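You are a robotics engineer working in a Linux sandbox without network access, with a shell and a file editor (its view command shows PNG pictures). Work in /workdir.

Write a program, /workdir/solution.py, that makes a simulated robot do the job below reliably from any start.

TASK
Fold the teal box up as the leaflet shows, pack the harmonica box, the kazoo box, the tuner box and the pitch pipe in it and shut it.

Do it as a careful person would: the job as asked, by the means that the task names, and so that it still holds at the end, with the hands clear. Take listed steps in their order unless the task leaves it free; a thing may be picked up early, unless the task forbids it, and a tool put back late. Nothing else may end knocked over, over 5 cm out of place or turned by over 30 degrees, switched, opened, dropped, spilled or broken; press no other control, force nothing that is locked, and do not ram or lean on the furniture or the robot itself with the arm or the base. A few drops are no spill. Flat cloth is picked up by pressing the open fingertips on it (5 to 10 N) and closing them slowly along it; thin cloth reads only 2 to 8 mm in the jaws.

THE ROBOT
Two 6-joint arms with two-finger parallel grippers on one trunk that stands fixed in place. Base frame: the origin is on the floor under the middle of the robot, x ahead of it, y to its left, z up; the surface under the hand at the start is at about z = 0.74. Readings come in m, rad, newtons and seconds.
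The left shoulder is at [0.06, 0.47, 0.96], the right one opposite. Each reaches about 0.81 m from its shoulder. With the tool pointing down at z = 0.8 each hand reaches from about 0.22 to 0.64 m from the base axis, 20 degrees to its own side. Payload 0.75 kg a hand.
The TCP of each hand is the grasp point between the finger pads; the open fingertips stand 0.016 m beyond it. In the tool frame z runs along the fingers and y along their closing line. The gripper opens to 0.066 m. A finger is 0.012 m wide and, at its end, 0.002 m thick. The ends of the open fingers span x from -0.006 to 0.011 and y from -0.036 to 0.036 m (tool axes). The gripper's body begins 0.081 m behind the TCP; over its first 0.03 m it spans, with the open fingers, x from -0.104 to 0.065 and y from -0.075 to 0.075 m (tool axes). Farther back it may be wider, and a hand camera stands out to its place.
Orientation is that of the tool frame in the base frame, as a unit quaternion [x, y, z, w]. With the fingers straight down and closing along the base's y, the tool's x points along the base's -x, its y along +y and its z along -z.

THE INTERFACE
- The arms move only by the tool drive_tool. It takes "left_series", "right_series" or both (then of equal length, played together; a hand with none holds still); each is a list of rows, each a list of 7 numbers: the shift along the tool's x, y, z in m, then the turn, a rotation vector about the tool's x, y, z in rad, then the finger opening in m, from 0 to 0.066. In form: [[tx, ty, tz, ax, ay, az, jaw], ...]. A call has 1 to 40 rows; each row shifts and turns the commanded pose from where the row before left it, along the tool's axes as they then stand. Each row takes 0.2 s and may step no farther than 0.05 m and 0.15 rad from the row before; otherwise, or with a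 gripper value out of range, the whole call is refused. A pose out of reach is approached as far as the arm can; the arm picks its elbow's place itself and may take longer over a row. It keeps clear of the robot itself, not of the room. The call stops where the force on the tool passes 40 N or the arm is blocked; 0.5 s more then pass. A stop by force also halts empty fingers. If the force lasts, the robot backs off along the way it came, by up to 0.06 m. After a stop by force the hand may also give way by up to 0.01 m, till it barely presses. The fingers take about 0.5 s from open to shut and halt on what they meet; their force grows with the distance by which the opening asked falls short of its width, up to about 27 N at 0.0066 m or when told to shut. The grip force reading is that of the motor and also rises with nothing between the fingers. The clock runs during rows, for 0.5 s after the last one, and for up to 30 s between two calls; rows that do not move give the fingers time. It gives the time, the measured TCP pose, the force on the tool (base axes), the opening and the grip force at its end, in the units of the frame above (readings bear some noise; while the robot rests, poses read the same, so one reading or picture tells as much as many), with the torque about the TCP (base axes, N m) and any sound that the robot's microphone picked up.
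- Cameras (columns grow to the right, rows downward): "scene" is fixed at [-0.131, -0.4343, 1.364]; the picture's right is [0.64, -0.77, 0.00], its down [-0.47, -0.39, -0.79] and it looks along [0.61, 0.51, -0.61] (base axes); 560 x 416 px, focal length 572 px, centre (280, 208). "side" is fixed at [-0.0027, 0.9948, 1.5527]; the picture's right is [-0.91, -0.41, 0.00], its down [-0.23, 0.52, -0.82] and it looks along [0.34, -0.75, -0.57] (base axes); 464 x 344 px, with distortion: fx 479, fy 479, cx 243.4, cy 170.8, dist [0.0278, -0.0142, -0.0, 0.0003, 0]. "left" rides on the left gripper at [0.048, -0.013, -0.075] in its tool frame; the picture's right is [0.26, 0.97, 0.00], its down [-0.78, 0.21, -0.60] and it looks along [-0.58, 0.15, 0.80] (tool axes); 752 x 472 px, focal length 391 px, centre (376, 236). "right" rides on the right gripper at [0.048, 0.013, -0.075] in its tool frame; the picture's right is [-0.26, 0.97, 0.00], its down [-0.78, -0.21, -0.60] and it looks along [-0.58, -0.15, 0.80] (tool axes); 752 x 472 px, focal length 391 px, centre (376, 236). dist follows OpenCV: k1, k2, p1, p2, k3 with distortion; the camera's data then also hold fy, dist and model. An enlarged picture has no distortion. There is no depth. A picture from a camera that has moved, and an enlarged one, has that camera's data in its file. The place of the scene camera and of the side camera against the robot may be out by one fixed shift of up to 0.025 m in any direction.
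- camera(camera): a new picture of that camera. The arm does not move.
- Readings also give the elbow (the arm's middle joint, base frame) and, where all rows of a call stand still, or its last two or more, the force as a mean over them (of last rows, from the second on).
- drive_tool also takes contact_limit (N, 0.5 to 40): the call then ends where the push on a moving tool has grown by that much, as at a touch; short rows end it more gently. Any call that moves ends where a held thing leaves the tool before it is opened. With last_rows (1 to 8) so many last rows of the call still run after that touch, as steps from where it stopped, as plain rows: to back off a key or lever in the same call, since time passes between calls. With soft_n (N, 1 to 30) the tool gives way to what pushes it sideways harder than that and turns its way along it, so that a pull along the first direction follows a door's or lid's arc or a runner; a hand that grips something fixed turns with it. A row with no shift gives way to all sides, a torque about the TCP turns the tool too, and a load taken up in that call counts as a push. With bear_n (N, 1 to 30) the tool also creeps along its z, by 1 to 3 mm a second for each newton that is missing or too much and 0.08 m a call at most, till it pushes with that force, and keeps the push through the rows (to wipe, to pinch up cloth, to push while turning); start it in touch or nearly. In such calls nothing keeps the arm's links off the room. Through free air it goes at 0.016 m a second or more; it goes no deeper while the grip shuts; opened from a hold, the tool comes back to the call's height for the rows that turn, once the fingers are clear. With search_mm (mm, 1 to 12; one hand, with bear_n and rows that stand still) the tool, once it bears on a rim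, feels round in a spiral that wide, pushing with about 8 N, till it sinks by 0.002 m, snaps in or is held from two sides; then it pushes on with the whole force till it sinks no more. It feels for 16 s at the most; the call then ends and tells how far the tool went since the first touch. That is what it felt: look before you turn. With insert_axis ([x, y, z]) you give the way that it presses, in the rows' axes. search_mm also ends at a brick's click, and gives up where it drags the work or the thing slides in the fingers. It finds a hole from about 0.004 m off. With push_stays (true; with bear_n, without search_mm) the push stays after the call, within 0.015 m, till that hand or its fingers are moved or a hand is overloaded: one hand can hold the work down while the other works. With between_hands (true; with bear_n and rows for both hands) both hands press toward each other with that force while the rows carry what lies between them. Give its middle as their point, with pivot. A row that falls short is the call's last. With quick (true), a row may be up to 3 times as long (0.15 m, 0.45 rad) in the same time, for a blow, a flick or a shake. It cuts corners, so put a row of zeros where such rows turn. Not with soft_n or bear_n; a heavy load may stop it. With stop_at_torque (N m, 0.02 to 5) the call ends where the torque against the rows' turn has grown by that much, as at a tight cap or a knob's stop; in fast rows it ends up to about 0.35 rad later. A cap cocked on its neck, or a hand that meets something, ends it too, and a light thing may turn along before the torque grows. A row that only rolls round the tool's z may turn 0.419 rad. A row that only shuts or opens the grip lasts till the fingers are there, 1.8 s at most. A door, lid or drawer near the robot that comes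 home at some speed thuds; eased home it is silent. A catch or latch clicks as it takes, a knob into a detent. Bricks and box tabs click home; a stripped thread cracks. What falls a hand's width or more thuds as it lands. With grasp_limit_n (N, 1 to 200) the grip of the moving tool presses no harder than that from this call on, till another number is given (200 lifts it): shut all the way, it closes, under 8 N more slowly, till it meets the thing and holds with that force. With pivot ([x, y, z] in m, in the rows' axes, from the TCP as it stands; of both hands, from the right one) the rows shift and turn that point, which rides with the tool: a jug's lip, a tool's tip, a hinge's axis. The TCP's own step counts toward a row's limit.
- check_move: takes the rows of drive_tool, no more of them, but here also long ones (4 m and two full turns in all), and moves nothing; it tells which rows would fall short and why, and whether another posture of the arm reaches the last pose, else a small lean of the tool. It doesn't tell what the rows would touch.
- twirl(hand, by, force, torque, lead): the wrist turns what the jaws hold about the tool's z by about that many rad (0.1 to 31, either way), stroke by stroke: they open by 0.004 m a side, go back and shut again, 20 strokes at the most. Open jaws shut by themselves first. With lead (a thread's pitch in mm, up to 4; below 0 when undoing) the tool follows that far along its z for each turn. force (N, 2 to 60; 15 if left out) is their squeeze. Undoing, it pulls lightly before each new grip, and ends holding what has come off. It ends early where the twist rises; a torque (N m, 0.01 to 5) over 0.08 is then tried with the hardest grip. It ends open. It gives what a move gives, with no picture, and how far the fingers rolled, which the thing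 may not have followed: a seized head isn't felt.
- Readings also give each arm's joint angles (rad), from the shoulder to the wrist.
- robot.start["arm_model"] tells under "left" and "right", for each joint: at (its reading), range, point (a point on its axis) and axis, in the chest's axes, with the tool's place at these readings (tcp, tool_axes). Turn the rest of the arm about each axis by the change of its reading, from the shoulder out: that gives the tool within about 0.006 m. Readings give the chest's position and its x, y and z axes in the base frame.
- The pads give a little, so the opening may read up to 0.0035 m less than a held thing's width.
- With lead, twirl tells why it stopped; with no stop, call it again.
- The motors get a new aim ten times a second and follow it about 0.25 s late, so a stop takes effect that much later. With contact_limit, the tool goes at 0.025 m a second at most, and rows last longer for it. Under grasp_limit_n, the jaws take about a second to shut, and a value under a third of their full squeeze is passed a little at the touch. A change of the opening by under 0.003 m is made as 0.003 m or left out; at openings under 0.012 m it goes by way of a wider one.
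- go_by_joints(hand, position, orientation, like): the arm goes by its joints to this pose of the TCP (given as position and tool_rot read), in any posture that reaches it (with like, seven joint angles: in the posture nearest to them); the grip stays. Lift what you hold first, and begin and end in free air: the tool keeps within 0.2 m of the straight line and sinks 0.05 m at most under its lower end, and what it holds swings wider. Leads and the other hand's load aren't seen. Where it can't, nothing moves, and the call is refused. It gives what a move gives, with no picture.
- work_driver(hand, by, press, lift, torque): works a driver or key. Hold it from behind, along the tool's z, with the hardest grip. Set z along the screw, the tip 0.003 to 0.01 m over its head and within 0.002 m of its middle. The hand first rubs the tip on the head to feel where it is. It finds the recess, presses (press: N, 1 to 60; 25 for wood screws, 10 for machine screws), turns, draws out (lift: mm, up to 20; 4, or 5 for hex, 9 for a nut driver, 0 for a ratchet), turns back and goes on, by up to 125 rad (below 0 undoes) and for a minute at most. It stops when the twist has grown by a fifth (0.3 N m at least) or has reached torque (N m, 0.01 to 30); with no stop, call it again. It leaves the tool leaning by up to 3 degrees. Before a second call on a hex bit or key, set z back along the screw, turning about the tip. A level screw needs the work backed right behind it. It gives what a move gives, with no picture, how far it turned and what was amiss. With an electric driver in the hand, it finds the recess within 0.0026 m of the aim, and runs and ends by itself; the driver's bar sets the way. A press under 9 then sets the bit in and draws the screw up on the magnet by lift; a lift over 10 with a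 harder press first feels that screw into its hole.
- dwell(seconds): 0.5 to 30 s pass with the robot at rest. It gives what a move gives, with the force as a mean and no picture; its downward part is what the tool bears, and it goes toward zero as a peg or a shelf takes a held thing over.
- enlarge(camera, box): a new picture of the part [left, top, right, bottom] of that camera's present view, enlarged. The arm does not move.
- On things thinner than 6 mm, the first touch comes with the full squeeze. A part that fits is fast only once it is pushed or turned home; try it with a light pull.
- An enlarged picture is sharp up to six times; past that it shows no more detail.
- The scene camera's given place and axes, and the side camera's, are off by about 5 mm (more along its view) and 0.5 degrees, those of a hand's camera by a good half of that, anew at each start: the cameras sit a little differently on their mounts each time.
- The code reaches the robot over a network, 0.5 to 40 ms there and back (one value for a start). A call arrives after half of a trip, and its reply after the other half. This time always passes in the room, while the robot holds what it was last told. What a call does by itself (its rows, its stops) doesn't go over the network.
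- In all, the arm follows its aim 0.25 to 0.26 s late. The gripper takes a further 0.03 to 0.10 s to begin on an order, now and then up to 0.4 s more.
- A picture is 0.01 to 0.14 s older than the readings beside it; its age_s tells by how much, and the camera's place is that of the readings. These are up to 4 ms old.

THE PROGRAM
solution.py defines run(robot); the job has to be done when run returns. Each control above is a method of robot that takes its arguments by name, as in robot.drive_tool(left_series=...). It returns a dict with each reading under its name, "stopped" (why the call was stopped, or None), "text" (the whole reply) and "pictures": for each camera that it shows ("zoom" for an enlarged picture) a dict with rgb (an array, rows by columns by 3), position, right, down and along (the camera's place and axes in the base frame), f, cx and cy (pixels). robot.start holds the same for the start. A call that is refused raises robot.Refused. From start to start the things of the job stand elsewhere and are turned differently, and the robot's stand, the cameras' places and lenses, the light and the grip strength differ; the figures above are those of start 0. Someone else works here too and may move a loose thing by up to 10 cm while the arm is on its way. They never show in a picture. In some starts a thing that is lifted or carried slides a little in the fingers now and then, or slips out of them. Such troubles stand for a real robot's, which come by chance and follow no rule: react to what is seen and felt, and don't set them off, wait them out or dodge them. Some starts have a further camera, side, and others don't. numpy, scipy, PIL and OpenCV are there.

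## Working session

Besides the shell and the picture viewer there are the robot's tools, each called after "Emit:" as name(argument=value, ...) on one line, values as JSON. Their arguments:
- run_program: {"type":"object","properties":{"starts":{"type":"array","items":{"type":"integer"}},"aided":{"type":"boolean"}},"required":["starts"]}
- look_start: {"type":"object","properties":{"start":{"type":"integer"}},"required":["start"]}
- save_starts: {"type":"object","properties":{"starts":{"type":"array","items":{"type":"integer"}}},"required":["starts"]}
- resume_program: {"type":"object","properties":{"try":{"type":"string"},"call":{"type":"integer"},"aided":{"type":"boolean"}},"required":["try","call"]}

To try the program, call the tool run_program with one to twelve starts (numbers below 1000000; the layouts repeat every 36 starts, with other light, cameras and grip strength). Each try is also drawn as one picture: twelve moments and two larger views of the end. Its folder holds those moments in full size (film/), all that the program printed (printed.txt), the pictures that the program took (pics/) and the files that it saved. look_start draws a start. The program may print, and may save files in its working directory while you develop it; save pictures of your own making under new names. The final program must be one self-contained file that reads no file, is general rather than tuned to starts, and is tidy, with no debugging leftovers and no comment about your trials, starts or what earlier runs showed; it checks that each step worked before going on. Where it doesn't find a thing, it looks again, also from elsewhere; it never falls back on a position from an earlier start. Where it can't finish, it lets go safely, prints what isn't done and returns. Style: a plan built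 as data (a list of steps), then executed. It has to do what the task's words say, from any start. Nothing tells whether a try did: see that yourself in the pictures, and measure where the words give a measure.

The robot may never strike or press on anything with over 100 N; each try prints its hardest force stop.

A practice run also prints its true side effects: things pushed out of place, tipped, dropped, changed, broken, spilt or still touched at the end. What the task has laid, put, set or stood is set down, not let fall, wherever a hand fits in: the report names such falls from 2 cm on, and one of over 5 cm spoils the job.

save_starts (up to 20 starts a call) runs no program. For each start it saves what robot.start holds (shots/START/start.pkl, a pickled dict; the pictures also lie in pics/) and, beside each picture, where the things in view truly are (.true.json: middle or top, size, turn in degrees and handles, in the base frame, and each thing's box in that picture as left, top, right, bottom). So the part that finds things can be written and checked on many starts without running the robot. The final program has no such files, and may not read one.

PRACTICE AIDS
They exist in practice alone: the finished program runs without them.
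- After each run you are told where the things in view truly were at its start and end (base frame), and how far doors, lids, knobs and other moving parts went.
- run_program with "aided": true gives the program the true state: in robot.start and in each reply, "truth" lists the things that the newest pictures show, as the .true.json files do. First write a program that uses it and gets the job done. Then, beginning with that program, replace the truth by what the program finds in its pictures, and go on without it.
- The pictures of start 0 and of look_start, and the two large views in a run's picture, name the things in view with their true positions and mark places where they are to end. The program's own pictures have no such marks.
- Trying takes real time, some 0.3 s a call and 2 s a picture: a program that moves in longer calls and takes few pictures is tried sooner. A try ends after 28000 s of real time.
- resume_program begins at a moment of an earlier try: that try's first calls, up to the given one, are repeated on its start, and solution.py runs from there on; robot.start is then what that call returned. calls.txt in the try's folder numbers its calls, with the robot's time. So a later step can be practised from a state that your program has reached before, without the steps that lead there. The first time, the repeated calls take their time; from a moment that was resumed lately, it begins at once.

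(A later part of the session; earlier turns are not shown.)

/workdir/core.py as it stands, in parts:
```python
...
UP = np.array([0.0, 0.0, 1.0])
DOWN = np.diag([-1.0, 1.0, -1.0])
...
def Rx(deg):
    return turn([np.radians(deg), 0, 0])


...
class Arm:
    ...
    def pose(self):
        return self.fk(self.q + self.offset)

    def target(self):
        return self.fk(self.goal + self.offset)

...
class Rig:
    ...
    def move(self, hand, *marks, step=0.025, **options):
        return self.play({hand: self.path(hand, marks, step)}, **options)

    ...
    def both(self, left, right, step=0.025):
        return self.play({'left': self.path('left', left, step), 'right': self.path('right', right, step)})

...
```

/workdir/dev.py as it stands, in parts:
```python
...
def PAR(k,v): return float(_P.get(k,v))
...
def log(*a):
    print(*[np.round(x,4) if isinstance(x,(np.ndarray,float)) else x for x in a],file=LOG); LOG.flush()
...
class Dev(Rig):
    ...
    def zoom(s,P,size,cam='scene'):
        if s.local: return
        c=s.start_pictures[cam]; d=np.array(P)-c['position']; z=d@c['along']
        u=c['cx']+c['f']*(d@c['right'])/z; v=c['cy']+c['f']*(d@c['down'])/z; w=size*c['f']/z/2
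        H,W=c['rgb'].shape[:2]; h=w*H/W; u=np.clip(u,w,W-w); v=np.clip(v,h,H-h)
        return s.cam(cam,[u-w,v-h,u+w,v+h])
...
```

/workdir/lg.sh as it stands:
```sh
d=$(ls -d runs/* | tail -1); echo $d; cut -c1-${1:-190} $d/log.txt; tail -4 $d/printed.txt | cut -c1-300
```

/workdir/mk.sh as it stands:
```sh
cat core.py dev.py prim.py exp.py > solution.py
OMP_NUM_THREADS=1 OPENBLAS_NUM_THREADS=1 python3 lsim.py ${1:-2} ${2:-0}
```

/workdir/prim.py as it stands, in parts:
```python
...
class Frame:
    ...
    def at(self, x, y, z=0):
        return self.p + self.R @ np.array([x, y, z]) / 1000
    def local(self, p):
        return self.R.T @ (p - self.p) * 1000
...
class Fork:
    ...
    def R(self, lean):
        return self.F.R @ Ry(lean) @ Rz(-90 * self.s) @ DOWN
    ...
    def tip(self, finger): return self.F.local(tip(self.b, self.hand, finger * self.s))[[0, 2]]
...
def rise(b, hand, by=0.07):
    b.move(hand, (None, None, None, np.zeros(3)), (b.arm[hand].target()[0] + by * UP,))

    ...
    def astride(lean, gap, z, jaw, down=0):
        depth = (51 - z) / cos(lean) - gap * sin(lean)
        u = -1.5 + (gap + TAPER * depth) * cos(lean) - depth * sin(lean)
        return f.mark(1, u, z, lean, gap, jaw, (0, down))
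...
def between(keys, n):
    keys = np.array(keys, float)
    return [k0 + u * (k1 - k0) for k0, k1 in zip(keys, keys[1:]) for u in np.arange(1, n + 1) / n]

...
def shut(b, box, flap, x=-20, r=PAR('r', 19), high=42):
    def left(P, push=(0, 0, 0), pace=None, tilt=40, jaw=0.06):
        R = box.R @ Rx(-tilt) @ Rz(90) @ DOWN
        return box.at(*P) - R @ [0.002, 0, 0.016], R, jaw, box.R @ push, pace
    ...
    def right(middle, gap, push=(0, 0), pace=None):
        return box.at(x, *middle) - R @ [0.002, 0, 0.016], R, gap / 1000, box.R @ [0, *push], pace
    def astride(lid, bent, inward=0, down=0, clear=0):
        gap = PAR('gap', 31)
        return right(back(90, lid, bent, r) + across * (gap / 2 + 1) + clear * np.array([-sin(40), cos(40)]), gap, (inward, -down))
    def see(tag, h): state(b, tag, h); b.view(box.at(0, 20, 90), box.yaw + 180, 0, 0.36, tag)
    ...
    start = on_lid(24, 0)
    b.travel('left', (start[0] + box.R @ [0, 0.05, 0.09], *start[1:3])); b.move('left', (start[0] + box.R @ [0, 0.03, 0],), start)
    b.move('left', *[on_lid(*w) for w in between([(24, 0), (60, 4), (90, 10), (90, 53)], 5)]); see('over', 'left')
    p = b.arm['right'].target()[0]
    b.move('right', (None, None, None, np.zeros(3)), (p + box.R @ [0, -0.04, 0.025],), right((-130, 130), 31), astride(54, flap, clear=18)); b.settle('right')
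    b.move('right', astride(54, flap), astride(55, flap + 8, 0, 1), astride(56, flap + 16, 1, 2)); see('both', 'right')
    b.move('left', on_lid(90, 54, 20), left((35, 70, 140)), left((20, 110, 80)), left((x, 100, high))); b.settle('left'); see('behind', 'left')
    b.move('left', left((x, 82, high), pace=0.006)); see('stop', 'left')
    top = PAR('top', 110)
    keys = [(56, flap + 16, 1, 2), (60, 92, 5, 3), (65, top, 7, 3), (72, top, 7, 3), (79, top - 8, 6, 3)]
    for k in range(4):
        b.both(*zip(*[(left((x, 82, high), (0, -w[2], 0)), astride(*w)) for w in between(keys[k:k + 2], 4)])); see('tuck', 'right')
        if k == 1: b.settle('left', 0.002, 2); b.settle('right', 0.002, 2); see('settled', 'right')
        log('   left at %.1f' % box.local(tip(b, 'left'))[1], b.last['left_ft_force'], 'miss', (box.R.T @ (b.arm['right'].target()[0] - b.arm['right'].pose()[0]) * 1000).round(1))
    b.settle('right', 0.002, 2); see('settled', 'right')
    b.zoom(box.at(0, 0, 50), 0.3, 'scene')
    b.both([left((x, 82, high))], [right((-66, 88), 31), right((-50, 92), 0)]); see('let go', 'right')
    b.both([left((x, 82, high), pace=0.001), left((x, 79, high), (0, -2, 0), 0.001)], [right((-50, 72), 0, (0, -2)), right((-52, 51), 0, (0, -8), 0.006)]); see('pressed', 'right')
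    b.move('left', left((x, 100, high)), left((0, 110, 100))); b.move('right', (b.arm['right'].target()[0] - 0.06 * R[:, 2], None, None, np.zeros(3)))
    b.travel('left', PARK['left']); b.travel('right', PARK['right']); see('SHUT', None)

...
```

Emit:
resume_program(try="038_start2", call=745, aided=true)

```text
start 2: the program ran to its end; ended at 855 s after 153 calls; force stops 1, the hardest at 40 N; side effects: none; picture: runs/041_start2/film.png
truly, at the start (base frame, m): teal box middle [0.399, 0.106, 0.741], turned 19.0 degrees; harmonica box middle [0.383, -0.19, 0.759], turned -88.0 degrees; teal box inside top [0.398, 0.107, 0.743], turned 19.0 degrees; kazoo box middle [0.456, -0.186, 0.759], turned -85.0 degrees; tuner box middle [0.309, -0.195, 0.759], turned -91.0 degrees; pitch pipe middle [0.533, -0.181, 0.757], turned -86.0 degrees; goods board middle [0.423, -0.188, 0.744], turned -86.0 degrees; teal box left side middle [0.285, 0.066, 0.741], turned to 0.0 degrees (shut 90.0, open 0.0); teal box left front ear middle [0.318, -0.031, 0.741], turned to -0.0 degrees (shut 90.0, open 0.0); teal box left back ear middle [0.252, 0.161, 0.741], turned to 0.0 degrees (shut 90.0, open 0.0); teal box inner wall middle [0.449, -0.041, 0.741], turned to -0.0 degrees (shut 90.0, open 0.0); teal box front wall middle [0.432, 0.01, 0.741], turned to -0.0 degrees (shut 90.0, open 0.0); teal box wall top middle [0.441, -0.016, 0.741], turned to -0.0 degrees (shut 90.0, open 0.0); teal box back wall middle [0.366, 0.201, 0.741], turned to -0.0 degrees (shut 90.0, open 0.0); teal box left lid wing middle [0.229, 0.258, 0.741], turned to 0.0 degrees (shut 90.0, open 0.0); teal box lid middle [0.334, 0.291, 0.741], turned to 0.0 degrees (shut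 90.0, open 0.0)
truly, at the end (base frame, m): teal box middle [0.361, 0.105, 0.741], turned -19.0 degrees; harmonica box middle [0.383, -0.19, 0.759], turned -88.0 degrees; kazoo box middle [0.456, -0.186, 0.759], turned -85.0 degrees; tuner box middle [0.309, -0.195, 0.759], turned -91.0 degrees; pitch pipe middle [0.533, -0.181, 0.757], turned -86.0 degrees; goods board middle [0.423, -0.188, 0.744], turned -86.0 degrees; recorder foot joint middle [0.325, 0.539, 0.763], turned -91.0 degrees; teal box lid flap middle [0.34, 0.045, 0.809], turned to 89.0 degrees (shut 90.0, open 0.0); teal box front wall middle [0.336, 0.032, 0.766], turned to 89.4 degrees (shut 90.0, open 0.0); teal box inner wall middle [0.338, 0.039, 0.766], turned to 90.4 degrees (shut 90.0, open 0.0); recorder middle joint middle [0.265, 0.615, 0.76], turned -91.0 degrees; recorder rest middle [0.298, 0.615, 0.746], turned -91.0 degrees; teal box left back ear middle [0.318, 0.197, 0.766], turned to 89.3 degrees (shut 90.0, open 0.0); recorder head joint middle [0.328, 0.656, 0.763], turned -91.0 degrees; teal box right lid wing middle [0.448, 0.079, 0.792], turned to 93.4 degrees (shut 90.0, open 0.0); teal box lid middle [0.364, 0.115, 0.808], turned to 78.7 degrees (shut 90.0, open 0.0)
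truly, parts that move: teal box left side turns from 90 (shut) to 0 (open) degrees: 0 at the start, 0 to 89 on the way, 89 at the end; teal box left front ear turns from 90 (shut) to 0 (open) degrees: -0 at the start, -0 to -0 on the way, -0 at the end; teal box left back ear turns from 90 (shut) to 0 (open) degrees: 0 at the start, 0 to 90 on the way, 89.3 at the end; teal box inner wall turns from 90 (shut) to 0 (open) degrees: -0 at the start, -0 to 98.5 on the way, 90.4 at the end; teal box front wall turns from 90 (shut) to 0 (open) degrees: -0 at the start, -0 to 90.5 on the way, 89.4 at the end; teal box wall top turns from 90 (shut) to 0 (open) degrees: -0 at the start, -0 to 88.7 on the way, 88.7 at the end; teal box back wall turns from 90 (shut) to 0 (open) degrees: -0 at the start, -0.4 to 90.5 on the way, 85.8 at the end; teal box left lid wing turns from 90 (shut) to 0 (open) degrees: 0 at the start, 0 to 90.9 on the way, 90.6 at the end
```

```bash
cd /workdir && sh lg.sh | tail -n +14
```

```text
810 pinned  tip 18.7 -75.0 49.8 F -2 -2 17
818 over BW=90 RB=90 LID=53  tip 36.2 -13.3 117.1 F -6 6 4
826 both box 359,94,-21 LB=90 LID=56 FL=66  tip -19.0 -49.3 127.0 F -1 -1 5
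830 behind  tip -21.4 95.9 42.5 F 9 -4 -9
832 stop FL=68  tip -18.8 82.9 43.5 F -4 3 -1
833 tuck FL=88  tip -18.6 -44.2 117.7 F -1 -3 6
   left at 83.8 [-1.3, 3.9, -0.2] miss [ 0.2 -2.2 -2.1]
834 tuck LID=59 FL=104  tip -18.1 -41.7 105.2 F -2 -5 6
837 settled box 356,93,-20 LID=61 FL=100  tip -18.3 -44.8 101.0 F 6 9 -3
   left at 82.9 [4.5, 2.0, 12.6] miss [0.9 0.  0.8]
839 tuck LID=69 FL=99  tip -17.9 -49.4 84.7 F 1 -0 6
   left at 82.9 [3.8, 3.4, 12.2] miss [-0.4  0.8  0.6]
841 tuck LID=74 FL=96  tip -17.6 -52.5 74.6 F -1 -3 12
   left at 83.0 [2.6, 3.9, 12.6] miss [-0.3 -1.5 -6.1]
842 settled  tip -17.0 -51.7 74.4 F -0 -4 17
STOP stopped in row 3 (right hand): the held thing left the tool; the commanded pose is now the measured one
844 let go BW=86 WT=84 IW=95 LID=79 FL=89  tip -17.9 -56.4 87.3 F 1 0 2
STOP stopped in row 6 (right hand): the force on the tool passed its limit at 40 N (the readings are from after the stop); the commanded pose is now the measured one
845 pressed box 361,105,-19 WT=89 IW=90  tip -16.7 -56.8 87.4 F -2 -3 1
855 SHUT box 361,105,-19 LS=89 RS=89 FW=89 BW=86 LB=89 RB=89 WT=89 IW=90 LID=79 FL=89 LW=91 RW=93 
855 END box 361,105,-19 LS=89 RS=89 FW=89 BW=86 LB=89 RB=89 WT=89 IW=90 LID=79 FL=89 LW=91 RW=93 
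```

```bash
cd /workdir && python3 - <<'E'
s=open('prim.py').read()
i=s.index("    top = PAR('top', 110)"); j=s.index("    b.zoom(box.at(0, 0, 50), 0.3, 'scene')")
s=s[:i]+'''    top = PAR('top', 120)
    def tuck(keys, more=0):
        b.both(*zip(*[(left((x, 82 - more, high), (0, -w[2], 0)), astride(*w)) for w in between(keys, 4)])); see('tuck', 'right')
        miss = box.R.T @ (b.arm['right'].target()[0] - b.arm['right'].pose()[0]) * 1000
        log('   left at %.1f' % box.local(tip(b, 'left'))[1], b.last['left_ft_force'], 'miss', miss.round(1))
        return miss
    tuck([(56, flap + 16, 1, 2), (60, 92, 4, 3), (66, top, 6, 3)])
    more = np.clip(box.local(tip(b, 'left'))[1] - 83, 0, 8)
    for attempt in range(3):
        miss = tuck([(66, top, 6, 3), (76, top - 4, 6, 3), (81, top - 12, 5, 3)], more)
        if miss[2] > -5: break
        more += 3
        tuck([(78, top - 8, 5, 3), (66, top, 6, 2)], more)
'''+s[j:]
open('prim.py','w').write(s)
E
CFG="mu=0.4" BOX="(0.36,0.09,-20)" sh mk.sh 2 1 | tail -n +13 | grep -v END
```

```text
70 stop FL=73  tip -23.2 82.7 41.2 F -4 4 1
72 tuck LID=66 FL=109  tip -21.0 -44.3 97.1 F -8 -18 10
   left at 83.4 [-4.5182  6.9462  1.3582] miss [-0.6  2.3  2. ]
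75 tuck box 362,90,-20 LID=78  tip -21.4 -49.7 64.0 F -2 -4 12
   left at 82.4 [-4.2498  5.8604  1.7172] miss [-0.9 -1.3 -0.5]
76 let go box 361,87,-19 BW=86 LID=80 FL=91  tip -23.6 -47.2 91.1 F -6 -11 8
77 pressed box 360,85,-19 BW=87 LID=95 FL=83  tip -23.8 -50.1 45.9 F -1 -1 19
85 SHUT box 359,84,-19 LS=90 RS=90 FW=90 BW=87 LF=90 RF=90 LB=90 RB=90 WT=90 IW=91 LID=94 FL=84 LW=91 RW=94 
sim 85s real 11s
```

Emit:
resume_program(try="038_start2", call=745, aided=true)

```text
start 2: the program ran to its end; ended at 845 s after 127 calls; force stops 0; side effects: none; picture: runs/042_start2/film.png
truly, at the start (base frame, m): teal box middle [0.399, 0.106, 0.741], turned 19.0 degrees; harmonica box middle [0.383, -0.19, 0.759], turned -88.0 degrees; teal box inside top [0.398, 0.107, 0.743], turned 19.0 degrees; kazoo box middle [0.456, -0.186, 0.759], turned -85.0 degrees; tuner box middle [0.309, -0.195, 0.759], turned -91.0 degrees; pitch pipe middle [0.533, -0.181, 0.757], turned -86.0 degrees; goods board middle [0.423, -0.188, 0.744], turned -86.0 degrees; teal box left side middle [0.285, 0.066, 0.741], turned to 0.0 degrees (shut 90.0, open 0.0); teal box left front ear middle [0.318, -0.031, 0.741], turned to -0.0 degrees (shut 90.0, open 0.0); teal box left back ear middle [0.252, 0.161, 0.741], turned to 0.0 degrees (shut 90.0, open 0.0); teal box inner wall middle [0.449, -0.041, 0.741], turned to -0.0 degrees (shut 90.0, open 0.0); teal box front wall middle [0.432, 0.01, 0.741], turned to -0.0 degrees (shut 90.0, open 0.0); teal box wall top middle [0.441, -0.016, 0.741], turned to -0.0 degrees (shut 90.0, open 0.0); teal box back wall middle [0.366, 0.201, 0.741], turned to -0.0 degrees (shut 90.0, open 0.0); teal box left lid wing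 middle [0.229, 0.258, 0.741], turned to 0.0 degrees (shut 90.0, open 0.0); teal box lid middle [0.334, 0.291, 0.741], turned to 0.0 degrees (shut 90.0, open 0.0)
truly, at the end (base frame, m): teal box middle [0.34, 0.064, 0.741], turned -13.0 degrees; harmonica box middle [0.383, -0.19, 0.759], turned -88.0 degrees; kazoo box middle [0.456, -0.186, 0.759], turned -85.0 degrees; tuner box middle [0.309, -0.195, 0.759], turned -91.0 degrees; pitch pipe middle [0.533, -0.181, 0.757], turned -86.0 degrees; goods board middle [0.423, -0.188, 0.744], turned -86.0 degrees; teal box wall top middle [0.324, -0.008, 0.79], turned to 81.1 degrees (shut 90.0, open 0.0); teal box front wall middle [0.323, -0.011, 0.766], turned to 89.5 degrees (shut 90.0, open 0.0); teal box inner wall middle [0.325, -0.004, 0.767], turned to 97.9 degrees (shut 90.0, open 0.0); recorder foot joint middle [0.325, 0.539, 0.763], turned -91.0 degrees; teal box lid flap middle [0.359, 0.15, 0.939], turned to 1.7 degrees (shut 90.0, open 0.0); teal box left lid wing middle [0.268, 0.163, 0.849], turned to 90.3 degrees (shut 90.0, open 0.0); teal box lid middle [0.362, 0.161, 0.849], turned to 48.7 degrees (shut 90.0, open 0.0); recorder middle joint middle [0.265, 0.615, 0.76], turned -91.0 degrees; teal box right side middle [0.434, 0.043, 0.766], turned to 89.2 degrees (shut 90.0, open 0.0); recorder rest middle [0.298, 0.615, 0.746], turned -91.0 degrees
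truly, parts that move: teal box left side turns from 90 (shut) to 0 (open) degrees: 0 at the start, 0 to 89.2 on the way, 89.2 at the end; teal box left front ear turns from 90 (shut) to 0 (open) degrees: -0 at the start, -0 to -0 on the way, -0 at the end; teal box left back ear turns from 90 (shut) to 0 (open) degrees: 0 at the start, 0 to 90 on the way, 89.3 at the end; teal box inner wall turns from 90 (shut) to 0 (open) degrees: -0 at the start, -0 to 98.5 on the way, 97.9 at the end; teal box front wall turns from 90 (shut) to 0 (open) degrees: -0 at the start, -0 to 90.5 on the way, 89.5 at the end; teal box wall top turns from 90 (shut) to 0 (open) degrees: -0 at the start, -0 to 81.1 on the way, 81.1 at the end; teal box back wall turns from 90 (shut) to 0 (open) degrees: -0 at the start, -0.8 to 90.5 on the way, 85.7 at the end; teal box left lid wing turns from 90 (shut) to 0 (open) degrees: 0 at the start, 0 to 90.9 on the way, 90.3 at the end
```

```bash
cd /workdir && sh lg.sh | tail -n +14
```

```text
807 pinned  tip 21.4 -69.5 55.2 F -2 -2 17
816 over tilt1 BW=90 RB=90 LID=52  tip 37.0 -11.4 117.6 F -8 8 4
823 both LB=90 LID=56 FL=67  tip -19.1 -47.8 127.2 F 0 2 4
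827 behind  tip -21.1 98.0 41.5 F -8 3 4
828 stop  tip -18.8 83.7 40.4 F -5 4 4
831 tuck LID=60 FL=115  tip -18.3 -38.1 102.2 F -7 -10 3
   left at 82.8 [-4.1, 5.5, 2.5] miss [-1.6 -2.7 -2.8]
833 tuck LID=77 FL=111  tip -17.7 -48.2 66.3 F 1 0 6
   left at 82.8 [0.6, 3.7, 1.5] miss [-2.3 -2.2 -2.7]
835 let go BW=86 FL=67  tip -17.1 -55.7 93.8 F -8 -16 4
837 pressed tilt1 box 360,97,-20 BW=87 LID=92 FL=-27  tip -16.6 -61.6 51.7 F -4 -10 17
845 SHUT box 340,64,-13 LS=89 RS=89 FW=90 BW=86 LB=89 RB=89 WT=81 IW=98 LID=49 FL=2 LW=90 RW=93 
845 END box 340,64,-13 LS=89 RS=89 FW=90 BW=86 LB=89 RB=89 WT=81 IW=98 LID=49 FL=2 LW=90 RW=93 
```

```bash
cd /workdir && python3 - <<'E'
s=open('prim.py').read()
i=s.index("    b.both([left((x, 82, high))], [right((-66, 88)"); j=s.index("    b.move('left', left((x, 100, high)), left((0, 110, 100)))")
s=s[:i]+'''    def pressing(y, z, gap, tilt, down=3, pace=0.005):
        Q = box.R @ Rx(tilt) @ DOWN
        return box.at(x, y, z) - Q @ [0.002, gap / 2000, 0.016], Q, gap / 1000, -down * UP, pace
    b.both([left((x, 82, high))], [pressing(-46, 75, 31, 36), pressing(-46, 75, 36, 28), pressing(-46, 74, 50, 26)]); see('opened', 'right')
    b.both([left((x, 82, high), pace=0.001), left((x, 79, high), (0, -2, 0), 0.001)], [pressing(-48, 51, 50, 26, 8)]); see('pressed', 'right')
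'''+s[j:]
s=s.replace("top = PAR('top', 120)","top = PAR('top', 118)").replace("(76, top - 4, 6, 3), (81, top - 12, 5, 3)]","(76, top - 4, 6, 3), (81, top - 14, 5, 3)]")
open('prim.py','w').write(s)
E
BOX="(0.36,0.09,-20)" sh mk.sh 2 0 | tail -n +13 | grep -v END; CFG="mu=0.4" BOX="(0.36,0.09,-20)" sh mk.sh 2 1 | tail -n +13 | grep -v END
```

```text
71 stop FL=76  tip -24.4 82.8 41.3 F -9 6 11
73 tuck box 363,89,-20 BW=88 LID=65 FL=112  tip -18.4 -40.9 101.0 F -7 -17 10
   left at 82.9 [-6.5005  7.7179  9.8258] miss [-4.4 -0.1 -1.8]
75 tuck LID=81 FL=103  tip -18.8 -50.2 64.2 F -1 -6 11
   left at 82.7 [-6.2891  6.8227  9.472 ] miss [-4.4 -0.5 -0.8]
77 opened tilt7 box 354,80,-20 BW=86 LID=85 FL=91  tip -19.1 -56.2 62.8 F -3 -7 12
79 pressed  tip -19.0 -49.8 63.6 F -3 -4 38
86 SHUT box 353,77,-20 LS=90 RS=90 FW=89 BW=87 LF=90 RF=90 LB=90 RB=90 WT=90 IW=90 LID=87 FL=90 LW=91 RW=94 
sim 86s real 11s
70 stop FL=73  tip -23.2 82.7 41.2 F -4 4 1
72 tuck LID=66 FL=108  tip -20.9 -44.9 97.2 F -8 -18 10
   left at 83.3 [-4.4957  6.9072  1.3575] miss [-0.7  2.3  2. ]
75 tuck box 362,90,-20 LID=78 FL=106  tip -21.3 -50.6 64.1 F -2 -4 12
   left at 82.3 [-4.3568  5.7703  1.6659] miss [-0.8 -1.5 -0.6]
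76 opened tilt9 box 354,77,-19 BW=86 LID=85 FL=90  tip -21.6 -51.8 62.1 F -4 -7 12
78 pressed FL=93  tip -21.3 -43.8 60.3 F -1 1 35
86 SHUT box 343,47,-18 LS=90 RS=90 FW=89 BW=87 LF=90 RF=90 LB=90 RB=90 WT=90 IW=90 LID=87 FL=90 LW=91 RW=94 
sim 86s real 9s
```

```bash
cd /workdir && sed -i "s/\[pressing(-46, 75, 31, 36), pressing(-46, 75, 36, 28), pressing(-46, 74, 50, 26)\]/[pressing(-39, 76, 31, 22, 2), pressing(-46, 76, 50, 22, 2), pressing(-46, 76, 50, 22, 2)]/; s/pressing(-48, 51, 50, 26, 8)/pressing(-48, 51, 50, 22, 8)/" prim.py
BOX="(0.36,0.09,-20)" sh mk.sh 2 0 | tail -n +16 | grep -v END; CFG="mu=0.4" BOX="(0.36,0.09,-20)" sh mk.sh 2 1 | tail -n +16 | grep -v END
```

```text
75 tuck LID=81 FL=103  tip -18.8 -50.2 64.2 F -1 -6 11
   left at 82.7 [-6.2891  6.8227  9.472 ] miss [-4.4 -0.5 -0.8]
78 opened box 356,81,-19 BW=86 LID=83 FL=91  tip -20.1 -58.9 63.5 F 7 14 -4
80 pressed LID=95 FL=84  tip -20.2 -62.4 37.4 F -0 0 15
88 SHUT box 352,73,-19 LS=90 RS=90 FW=90 BW=87 LF=90 RF=90 LB=90 RB=90 WT=90 IW=91 LID=94 FL=84 LW=91 RW=94 
sim 88s real 9s
75 tuck box 362,90,-20 LID=78 FL=106  tip -21.3 -50.6 64.1 F -2 -4 12
   left at 82.3 [-4.3568  5.7703  1.6659] miss [-0.8 -1.5 -0.6]
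78 opened box 358,82,-19 BW=86 LID=84 FL=91  tip -23.2 -59.8 62.5 F 7 14 -4
79 pressed LID=95 FL=83  tip -22.7 -65.2 36.4 F -1 -0 17
87 SHUT box 358,82,-18 LS=90 RS=90 FW=90 BW=87 LF=90 RF=90 LB=90 RB=90 WT=90 IW=91 LID=94 FL=84 LW=91 RW=94 
sim 87s real 8s
```

View /workdir/tmp/l.png

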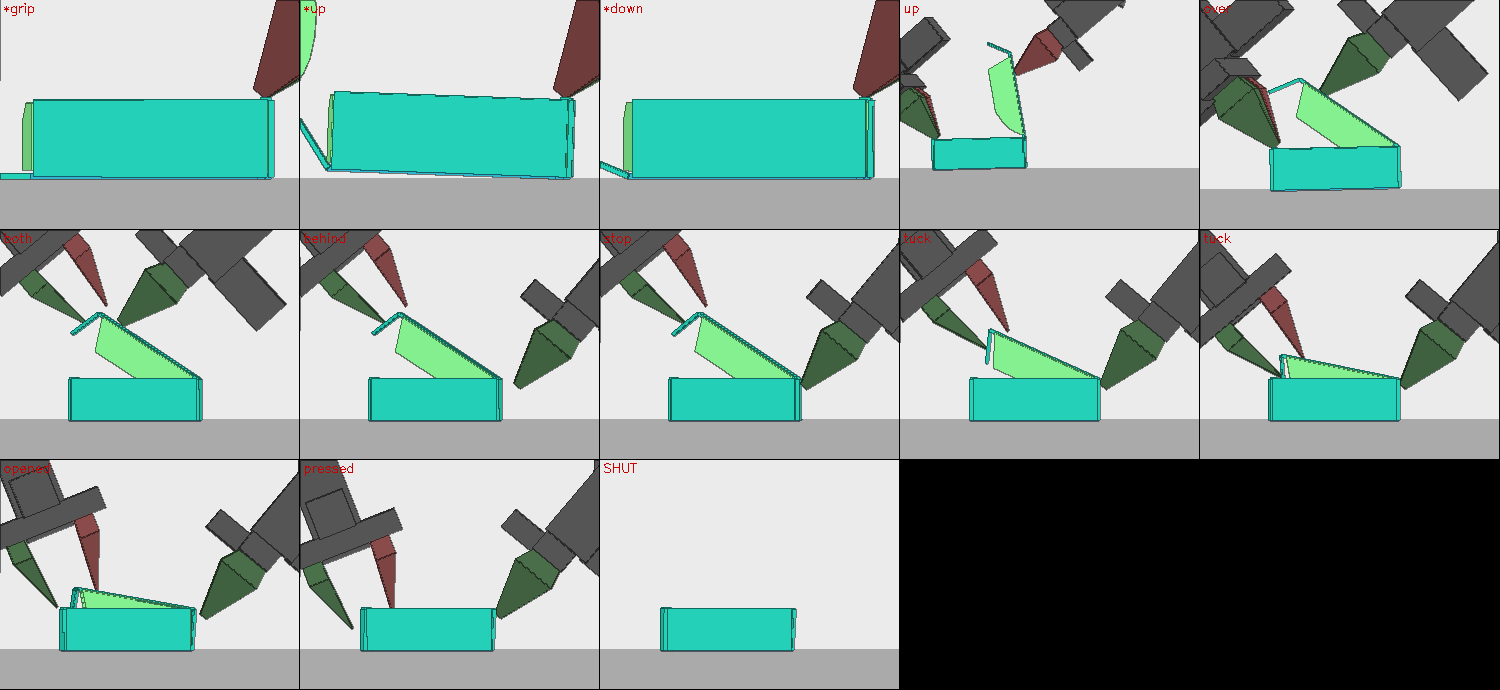

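```bash
cd /workdir && sed -i "s/\[pressing(-39, 76, 31, 22, 2), pressing(-46, 76, 50, 22, 2), pressing(-46, 76, 50, 22, 2)\]/[pressing(-37, 75, 31, 22, 2), pressing(-38, 75, 46, 22, 2), pressing(-39, 75, 62, 22, 2), pressing(-39, 75, 62, 22, 2)]/; s/pressing(-48, 51, 50, 22, 8)/pressing(-42, 51, 62, 22, 8)/" prim.py
python3 - <<'E'
s=open('/workdir/prim.py').read()
s=s.replace("b.move('right', (b.arm['right'].target()[0] - 0.06 * R[:, 2], None, None, np.zeros(3)))","rise(b, 'right', 0.06)")
open('/workdir/prim.py','w').write(s)
E
BOX="(0.36,0.09,-20)" sh mk.sh 2 0 | tail -n +16 | grep -v END
```

```text
75 tuck LID=81 FL=103  tip -18.8 -50.2 64.2 F -1 -6 11
   left at 82.7 [-6.2891  6.8227  9.472 ] miss [-4.4 -0.5 -0.8]
78 opened box 359,82,-20 BW=86 LID=84 FL=91  tip -22.2 -60.2 59.7 F 7 14 -5
80 pressed LID=95 FL=84  tip -22.3 -63.4 35.3 F -0 0 15
88 SHUT box 359,82,-20 LS=90 RS=90 FW=90 BW=87 LF=90 RF=90 LB=90 RB=90 WT=90 IW=91 LID=94 FL=84 LW=91 RW=94 
sim 88s real 13s
```

Emit:
resume_program(try="038_start2", call=745, aided=true)

```text
start 2: the program ran to its end; ended at 850 s after 135 calls; force stops 0; side effects: none; picture: runs/043_start2/film.png
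truly, at the start (base frame, m): teal box middle [0.399, 0.106, 0.741], turned 19.0 degrees; harmonica box middle [0.383, -0.19, 0.759], turned -88.0 degrees; teal box inside top [0.398, 0.107, 0.743], turned 19.0 degrees; kazoo box middle [0.456, -0.186, 0.759], turned -85.0 degrees; tuner box middle [0.309, -0.195, 0.759], turned -91.0 degrees; pitch pipe middle [0.533, -0.181, 0.757], turned -86.0 degrees; goods board middle [0.423, -0.188, 0.744], turned -86.0 degrees; teal box left side middle [0.285, 0.066, 0.741], turned to 0.0 degrees (shut 90.0, open 0.0); teal box left front ear middle [0.318, -0.031, 0.741], turned to -0.0 degrees (shut 90.0, open 0.0); teal box left back ear middle [0.252, 0.161, 0.741], turned to 0.0 degrees (shut 90.0, open 0.0); teal box inner wall middle [0.449, -0.041, 0.741], turned to -0.0 degrees (shut 90.0, open 0.0); teal box front wall middle [0.432, 0.01, 0.741], turned to -0.0 degrees (shut 90.0, open 0.0); teal box wall top middle [0.441, -0.016, 0.741], turned to -0.0 degrees (shut 90.0, open 0.0); teal box back wall middle [0.366, 0.201, 0.741], turned to -0.0 degrees (shut 90.0, open 0.0); teal box left lid wing middle [0.229, 0.258, 0.741], turned to 0.0 degrees (shut 90.0, open 0.0); teal box lid middle [0.334, 0.291, 0.741], turned to 0.0 degrees (shut 90.0, open 0.0)
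truly, at the end (base frame, m): teal box middle [0.357, 0.086, 0.741], turned -20.0 degrees; harmonica box middle [0.383, -0.19, 0.759], turned -88.0 degrees; kazoo box middle [0.456, -0.186, 0.759], turned -85.0 degrees; tuner box middle [0.309, -0.195, 0.759], turned -91.0 degrees; pitch pipe middle [0.533, -0.181, 0.757], turned -86.0 degrees; goods board middle [0.423, -0.188, 0.744], turned -86.0 degrees; teal box wall top middle [0.333, 0.016, 0.79], turned to 80.8 degrees (shut 90.0, open 0.0); recorder foot joint middle [0.325, 0.539, 0.763], turned -91.0 degrees; teal box front wall middle [0.332, 0.013, 0.766], turned to 89.5 degrees (shut 90.0, open 0.0); teal box inner wall middle [0.334, 0.02, 0.767], turned to 98.3 degrees (shut 90.0, open 0.0); teal box lid flap middle [0.336, 0.024, 0.764], turned to 85.3 degrees (shut 90.0, open 0.0); recorder middle joint middle [0.265, 0.615, 0.76], turned -91.0 degrees; recorder rest middle [0.298, 0.615, 0.746], turned -91.0 degrees; teal box right side middle [0.449, 0.053, 0.766], turned to 89.6 degrees (shut 90.0, open 0.0); teal box right lid wing middle [0.445, 0.059, 0.768], turned to 93.6 degrees (shut 90.0, open 0.0); teal box lid middle [0.36, 0.092, 0.787], turned to 94.5 degrees (shut 90.0, open 0.0)
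truly, parts that move: teal box left side turns from 90 (shut) to 0 (open) degrees: 0 at the start, 0 to 89.6 on the way, 89.6 at the end; teal box left front ear turns from 90 (shut) to 0 (open) degrees: -0 at the start, -0 to -0 on the way, -0 at the end; teal box left back ear turns from 90 (shut) to 0 (open) degrees: 0 at the start, 0 to 91.9 on the way, 89.4 at the end; teal box inner wall turns from 90 (shut) to 0 (open) degrees: -0 at the start, -0 to 98.5 on the way, 98.3 at the end; teal box front wall turns from 90 (shut) to 0 (open) degrees: -0 at the start, -0 to 90.5 on the way, 89.5 at the end; teal box wall top turns from 90 (shut) to 0 (open) degrees: -0 at the start, -0 to 80.8 on the way, 80.8 at the end; teal box back wall turns from 90 (shut) to 0 (open) degrees: -0 at the start, -0 to 90.5 on the way, 87.8 at the end; teal box left lid wing turns from 90 (shut) to 0 (open) degrees: 0 at the start, 0 to 90.9 on the way, 90.8 at the end
```

```bash
cd /workdir && sh lg.sh | tail -n +14
```

```text
809 pinned tilt1  tip 19.9 -70.7 54.2 F -4 -2 20
818 over tilt1 BW=90 RB=90 LID=52  tip 38.0 -12.7 119.9 F -7 7 3
825 both LB=90 LID=55 FL=70  tip -18.1 -47.9 127.0 F 2 1 7
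830 behind  tip -22.0 99.2 41.9 F 6 -3 -9
832 stop  tip -17.7 83.7 44.4 F -4 4 1
834 tuck LID=60 FL=113  tip -18.8 -38.7 100.2 F -5 -12 4
   left at 81.2 [-4.4, 4.7, 1.2] miss [-0.8 -3.8 -0.9]
837 tuck LID=78 FL=105  tip -19.6 -50.3 63.6 F 0 0 5
   left at 79.9 [-2.1, 2.4, -0.7] miss [-0.9 -2.8 -0.1]
840 opened box 358,86,-20 BW=87 LID=84 FL=92  tip -21.1 -65.5 57.3 F 7 16 -5
842 pressed BW=89 LB=92 LID=93 FL=87  tip -20.4 -69.2 33.7 F 2 4 10
850 SHUT box 357,86,-20 LS=90 RS=90 FW=90 BW=88 LB=89 RB=89 WT=81 IW=98 LID=94 FL=85 LW=91 RW=94 
850 END box 357,86,-20 LS=90 RS=90 FW=90 BW=88 LB=89 RB=89 WT=81 IW=98 LID=94 FL=85 LW=91 RW=94 
```

View /workdir/runs/043_start2/film.png

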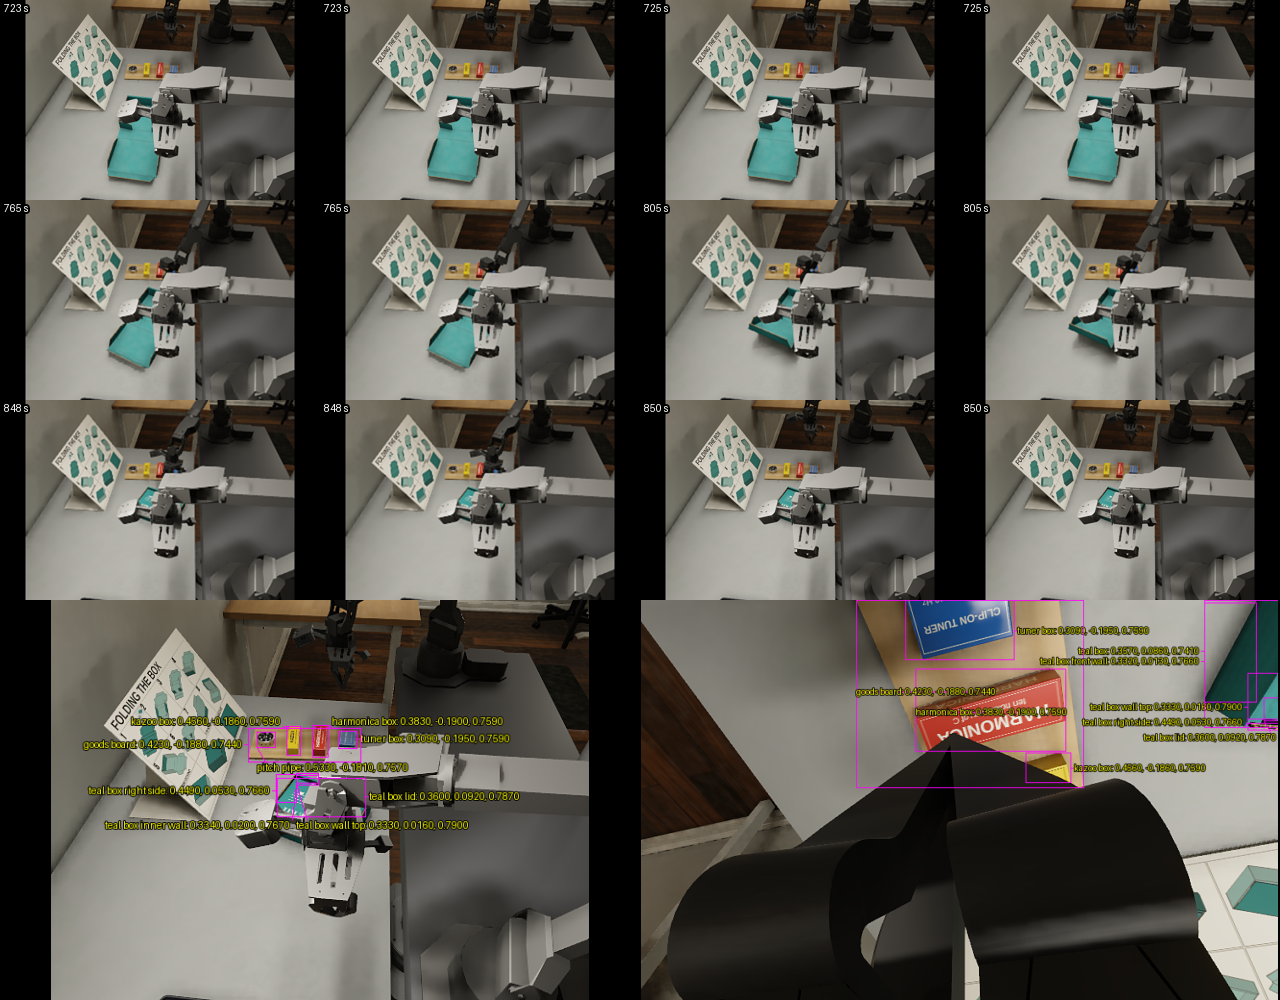

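```bash
cd /workdir
cp prim.py prim_043.py; ls runs/043_start2/pics
```

```text
805_zoom.json
805_zoom.png
808_side.json
808_side.png
809_scene.json
809_scene.png
883_side.json
883_side.png
884_zoom.json
884_zoom.png
928_zoom.json
928_zoom.png
942_side.json
942_side.png
943_zoom.json
943_zoom.png
```

```bash
cd /workdir && cat vis0.py an3.py && ls runs/*/pics/*left.png runs/*/pics/*right.png | awk -F/ '{print $2}' | uniq -c; cat mont.py; cat lay.py
```

```text
import numpy as np,cv2
from scipy.optimize import least_squares
from scipy.ndimage import map_coordinates
from scipy.spatial.transform import Rotation as Rot
HALF=np.array([(0,-178.3),(35.3,-178.3),(38.3,-181.3),(68.3,-181.3),(71.3,-178.3),(91,-178.3),(94,-128),(94,-126),(98.5,-126),(98.5,-82),(97.2,-77),(97.2,-75),(100.3,-75),(100.3,-133.2),(132.7,-133.2),(143,-113.3),(143,-74),(145,-74),(145,74),(143,74),(143,108.2),(132.7,128.2),(100.3,128.2),(100.3,74),(96.7,74),(96.7,124.5),(93,124.5),(93,131),(100,133.5),(108,138.5),(115.5,146),(123,157),(131,173.5),(132,177),(132,245.5),(93.3,261),(93.3,267.5),(87.3,267.5),(75.5,307.3),(0,307.3)])/1000
OUT=np.vstack([HALF,(HALF*[-1,1])[::-1]])
SLOTS=[np.array([(s*35.3,-67.7),(s*71.8,-67.7),(s*71.8,-72.7),(s*35.3,-72.7)])/1000 for s in(1,-1)]
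S=4000;X0,Y0=-0.35,-0.4
def _sdf():
    m=np.zeros((int(0.95*S),int(0.7*S)),np.uint8)
    f=lambda p:np.round((p-[X0,Y0])*S*16).astype(np.int32)
    cv2.fillPoly(m,[f(OUT)],1,shift=4)
    cv2.fillPoly(m,[f(s) for s in SLOTS],0,shift=4)
    return (cv2.distanceTransform(1-m,cv2.DIST_L2,5)-cv2.distanceTransform(m,cv2.DIST_L2,5))/S
SDF=_sdf()
def sdf(xy): return map_coordinates(SDF,[(xy[:,1]-Y0)*S,(xy[:,0]-X0)*S],order=1,mode='nearest')
def tealness(rgb):
    im=cv2.GaussianBlur(rgb.astype(np.float32),(0,0),0.7)
    R,G,B=im[...,0],im[...,1],im[...,2]
    t=np.minimum(G,B*1.15)-R
    return t,t/(G+12),im.max(2)
def edges(rgb,hand=True):
    t,r,v=tealness(rgb)
    m=((r>0.25)&(t>14)).astype(np.uint8)
    top=cv2.dilate(t*m,np.ones((7,7)))
    soft=t/np.maximum(top,14)
    m2=((soft>0.5)&(cv2.dilate(m,np.ones((3,3)))>0)&(r>0.12)).astype(np.uint8)
    dark=cv2.morphologyEx(((v<60)&(m==0)).astype(np.uint8),cv2.MORPH_OPEN,np.ones((13,13) if hand else (5,5)))
    bad=cv2.dilate(dark,np.ones((25,25) if hand else (7,7)))>0
    P=[]
    for ax in (0,1):
        a=(slice(None,-1),slice(None)) if ax==0 else (slice(None),slice(None,-1)); b=(slice(1,None),slice(None)) if ax==0 else (slice(None),slice(1,None))
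        e=(m2[a]!=m2[b])&~bad[a]&(np.abs(soft[a]-soft[b])>0.12)
        y,x=np.nonzero(e); f=np.clip((0.5-soft[a][e])/(soft[b][e]-soft[a][e]),0,1)
        P.append(np.stack([x+0.5+(f if ax==1 else 0),y+0.5+(f if ax==0 else 0)],1))
    return np.vstack(P)
def camR(c): return Rot.from_matrix(np.column_stack([c['right'],c['down'],c['along']])).as_matrix()
def fitcam(c,rgb,bp,bR,hand=True):
    uv=edges(rgb,hand); d=np.column_stack([(uv-[c['cx'],c['cy']])/c['f'],np.ones(len(uv))])
    C0=bR.T@(np.array(c['position'])-bp); R0=bR.T@camR(c)
    def res(x):
        R=Rot.from_rotvec(x[3:]).as_matrix()@R0; C=C0+x[:3]
        w=d@R.T; s=(0.003-C[2])/np.minimum(w[:,2],-0.05)
        return np.r_[sdf(C[:2]+w[:,:2]*s[:,None])*c['f']/s, x[:3]/0.01, x[3:]/0.05]
    x=np.zeros(6)
    for sc in (20,6,2,0.8):
        o=least_squares(res,x,loss='cauchy',f_scale=sc,x_scale=[.01]*3+[.03]*3,diff_step=None); x=o.x
    r=res(x)[:-6]; cov=np.linalg.inv(o.jac.T@o.jac)
    return bp+bR@(C0+x[:3]), bR@Rot.from_rotvec(x[3:]).as_matrix()@R0, r, np.sqrt(np.diag(cov)),uv
import pickle,numpy as np,os,sys
os.chdir('tmp'); sys.path.insert(0,'..')
from lib0 import *
from vis0 import camR
os.chdir('..')
from scipy.optimize import least_squares
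np.set_printoptions(linewidth=200,suppress=True,precision=1)
def grav(k,q):
    p,R,Jm=k.fk(q,True); A=Jm[3:].T
    Rr=np.eye(3);t=np.zeros(3);P=[]
    for i in range(6):
        P.append(Rr@k.pt[i]+t); r=rv(k.ax[i]*(q[i]-k.q0[i])); t=t+Rr@(k.pt[i]-r@k.pt[i]); Rr=Rr@r
    ms=[(1,0.8,0.3*P[1]+0.7*P[2]),(2,0.35,(P[2]+P[3])/2),(3,0.45,(P[3]+P[4])/2),(4,0.1,(P[4]+P[5])/2),(5,0.7,p+R@[-0.02,0,-0.11])]
    return np.array([sum(A[j]@np.cross(c-P[j],[0,0,-9.81*m]) for l,m,c in ms if l>=j) for j in range(6)])
if __name__=='__main__':
  for d,s in (('runs/004_start0',0),('runs/006_start2',2)):
    st=pickle.load(open(f'shots/{s}/start.pkl','rb'))
    for h in HANDS:
        k=Kin(st['arm_model'][h],np.array([0,0,0.96]))
        D=[x for x in pickle.load(open(d+'/fit.pkl','rb')) if x['h']==h and x['inl']>0.6]
        for x in D:
            x['q']=np.array(x['read'][h+'_joint angles'])[J]; x['g']=grav(k,x['q'])
            p=np.array(x['read'][h+'_position']); Rt=Rot.from_quat(x['read'][h+'_tool_rot']).as_matrix()
            dR=x['R']@camR(x['pic']).T; x['pt']=x['C']+dR@(p-x['pic']['position']); x['Rt']=dR@Rt; x['p']=p; x['Rr']=Rt
            x['J']=k.fk(x['q'],True)[2]
        for name,use in (('off',[]),('off+sag',[1]),('off+sag+lash',[1,2])):
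            def res(v,raw=False):
                o=[]
                for x in D:
                    dq=v[:6]+(1 in use)*v[12:18]*x['g']+(2 in use)*v[18:24]*np.tanh(x['g']/0.03)
                    e=x['J']@dq+np.r_[x['Rr']@v[6:9],x['Rr']@v[9:12]]+np.r_[v[24:27],0,0,v[27]]
                    e[:3]+=np.cross([0,0,v[27]],x['p']-[0.4,0.1,0])
                    o.append(e-np.r_[x['pt']-x['p'],rlog(x['Rt']@x['Rr'].T)])
                o=np.array(o)
                return o if raw else np.r_[(o/([0.0004]*3+[0.002]*3)).ravel(),v/([0.03]*6+[0.005]*3+[0.02]*3+[0.02]*6+[0.01]*6+[0.0005]*3+[0.005])]
            v=least_squares(res,np.zeros(28),loss='soft_l1').x; o=res(v,True)
            print(s,h,name,'rms',np.round(o.std(0)*1000,2),'dq',v[:6]*1000,'mnt',v[6:12]*1000,'sag',v[12:18]*1000,'lash',v[18:24]*1000)
  print('friction')
  rec=pickle.load(open('runs/006_start2/rec.pkl','rb'))
  kin={h:Kin(st['arm_model'][h],np.array([0,0,0.96])) for h in HANDS}
  prev={h:(kin[h].q0,kin[h].q0) for h in HANDS}; rows=[]
  for r in rec:
    if 'cmd' not in r: continue
    for h in HANDS:
        q=np.array(r['read'][h+'_joint angles'])[J]; qc=kin[h].ik(r['cmd'][h][0],r['cmd'][h][1],q)
        dc=qc-prev[h][0]; dq=q-prev[h][1]; prev[h]=(qc,q)
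        if np.abs(dc).max()>0.001: rows.append((h,dc,dq,q-qc,grav(kin[h],q)))
  for h in HANDS:
    for j in range(6):
        for sg in (1,-1):
            s=np.array([(r[3][j],r[4][j],r[2][j]) for r in rows if r[0]==h and sg*r[2][j]>0.006 and abs(r[3][j])<0.06])
            c=np.polyfit(s[:,1],s[:,0],1) if j else [0,s[:,0].mean()]
            print(h,j,sg,len(s),'med %.1f sd %.1f'%(np.median(s[:,0])*1000,s[:,0].std()*1000),'fit',np.array(c)*1000,'res %.1f'%(1000*(s[:,0]-np.polyval(c,s[:,1])).std()),'g %.1f..%.1f'%(s[:,1].min(),s[:,1].max()),end=' | ')
        print()
      2 002_start0
      3 003_start0
     26 004_start0
      4 005_start0
     38 006_start2
      2 007_start2
      4 008_start2
      2 009_start2
      4 010_start2
      2 011_start2
      6 012_start2
      7 013_start2
      2 014_start2
      2 015_start2
      2 016_start2
      2 017_start2
      2 018_start2
      2 019_start2
      2 020_start2
      2 020_start38
      2 021_start2
      2 022_start2
      2 023_start2
      2 024_start2
      2 025_start2
      2 026_start2
      2 036_start2
      1 039_start2
import sys
from PIL import Image, ImageDraw
def mont(files,out,cols=3,scale=1.0,label=True):
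    ims=[Image.open(f).convert('RGB') for f in files]
    if scale!=1: ims=[i.resize((int(i.size[0]*scale),int(i.size[1]*scale)),Image.LANCZOS) for i in ims]
    W=max(i.size[0] for i in ims);H=max(i.size[1] for i in ims)
    M=Image.new('RGB',(W*cols,H*((len(ims)+cols-1)//cols)))
    for k,i in enumerate(ims):
        if label: ImageDraw.Draw(i).text((3,3),'/'.join(files[k].split('/')[-3:]),fill=(255,255,0))
        M.paste(i,((k%cols)*W,(k//cols)*H))
    M.save(out)
if __name__=='__main__':
    mont(sys.argv[4:],sys.argv[1],int(sys.argv[2]),float(sys.argv[3]))
import json,glob,numpy as np
def T(s):
    D={}
    for f in glob.glob(f'shots/{s}/pics/*.true.json'):
        for t in json.load(open(f))['things']: D[t['name']]=t
    return D
if __name__=='__main__':
  for s in range(20):
    D=T(s); b=D['goods board']; a=np.radians(b['yaw']); R=np.array([[np.cos(a),-np.sin(a)],[np.sin(a),np.cos(a)]])
    P=np.array([(u*b['size'][0]/2,v*b['size'][1]/2) for u in np.linspace(-1,1,20) for v in np.linspace(-1,1,40)])@R.T+b['centre'][:2]
    ym=lambda xc:max(P[np.abs(P[:,0]-xc)<0.11][:,1],default=-1)
    G=[D[n]['centre'][:2] for n in('tuner box','harmonica box','kazoo box','pitch pipe') if n in D]
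    print(s,'board %.2f,%.2f yaw %d ymax %.3f | at .34: %.3f'%(*b['centre'][:2],b['yaw']+90,P[:,1].max(),ym(.34)),' dR',np.round([np.hypot(x-.06,y+.47) for x,y in G],2),'dL',np.round([np.hypot(x-.06,y-.47) for x,y in G],2))
```

```bash
cd /workdir && ls runs/006_start2/pics/*left.png | head -20 | tr '\n' ' '; ls runs/013_start2/pics runs/036_start2/pics | tr '\n' ' '; python3 mont.py tmp/m.png 3 0.66 $(ls runs/006_start2/pics/*left.png | sed -n '2p;5p;9p;14p') $(ls runs/013_start2/pics/*left.png | tail -2) $(ls runs/036_start2/pics/*left.png) runs/039_start2/pics/*right.png; cat runs/039_start2/pics/*right.json | head -c 900
```

```text
runs/006_start2/pics/000_left.png runs/006_start2/pics/005_left.png runs/006_start2/pics/014_left.png runs/006_start2/pics/018_left.png runs/006_start2/pics/021_left.png runs/006_start2/pics/030_left.png runs/006_start2/pics/034_left.png runs/006_start2/pics/037_left.png runs/006_start2/pics/046_left.png runs/006_start2/pics/050_left.png runs/006_start2/pics/053_left.png runs/006_start2/pics/062_left.png runs/006_start2/pics/066_left.png runs/006_start2/pics/069_left.png runs/006_start2/pics/078_left.png runs/006_start2/pics/082_left.png runs/006_start2/pics/085_left.png runs/006_start2/pics/094_left.png runs/006_start2/pics/098_left.png runs/006_start2/pics/101_left.png runs/013_start2/pics: 000_left.json 000_left.png 000_right.json 000_right.png 000_scene.json 000_scene.png 000_side.json 000_side.png 011_left.json 011_left.png 014_left.json 014_left.png 015_zoom.json 015_zoom.png 020_left.json 020_left.png 021_zoom.json 021_zoom.png 026_left.json 026_left.png 027_zoom.json 027_zoom.png 031_left.json 031_left.png 032_zoom.json 032_zoom.png  runs/036_start2/pics: 551_side.json 551_side.png 552_scene.json 552_scene.png 559_zoom.json 559_zoom.png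 560_left.json 560_left.png 563_zoom.json 563_zoom.png 564_left.json 564_left.png 575_zoom.json 575_zoom.png {"position": [0.4772, -0.1992, 0.8365], "right": [-0.3172, 0.948, -0.0223], "down": [0.6973, 0.2491, 0.6721], "along": [0.6427, 0.1977, -0.7401], "f": 390.7, "cx": 376.0, "cy": 236.0, "age_s": 0.033}
```

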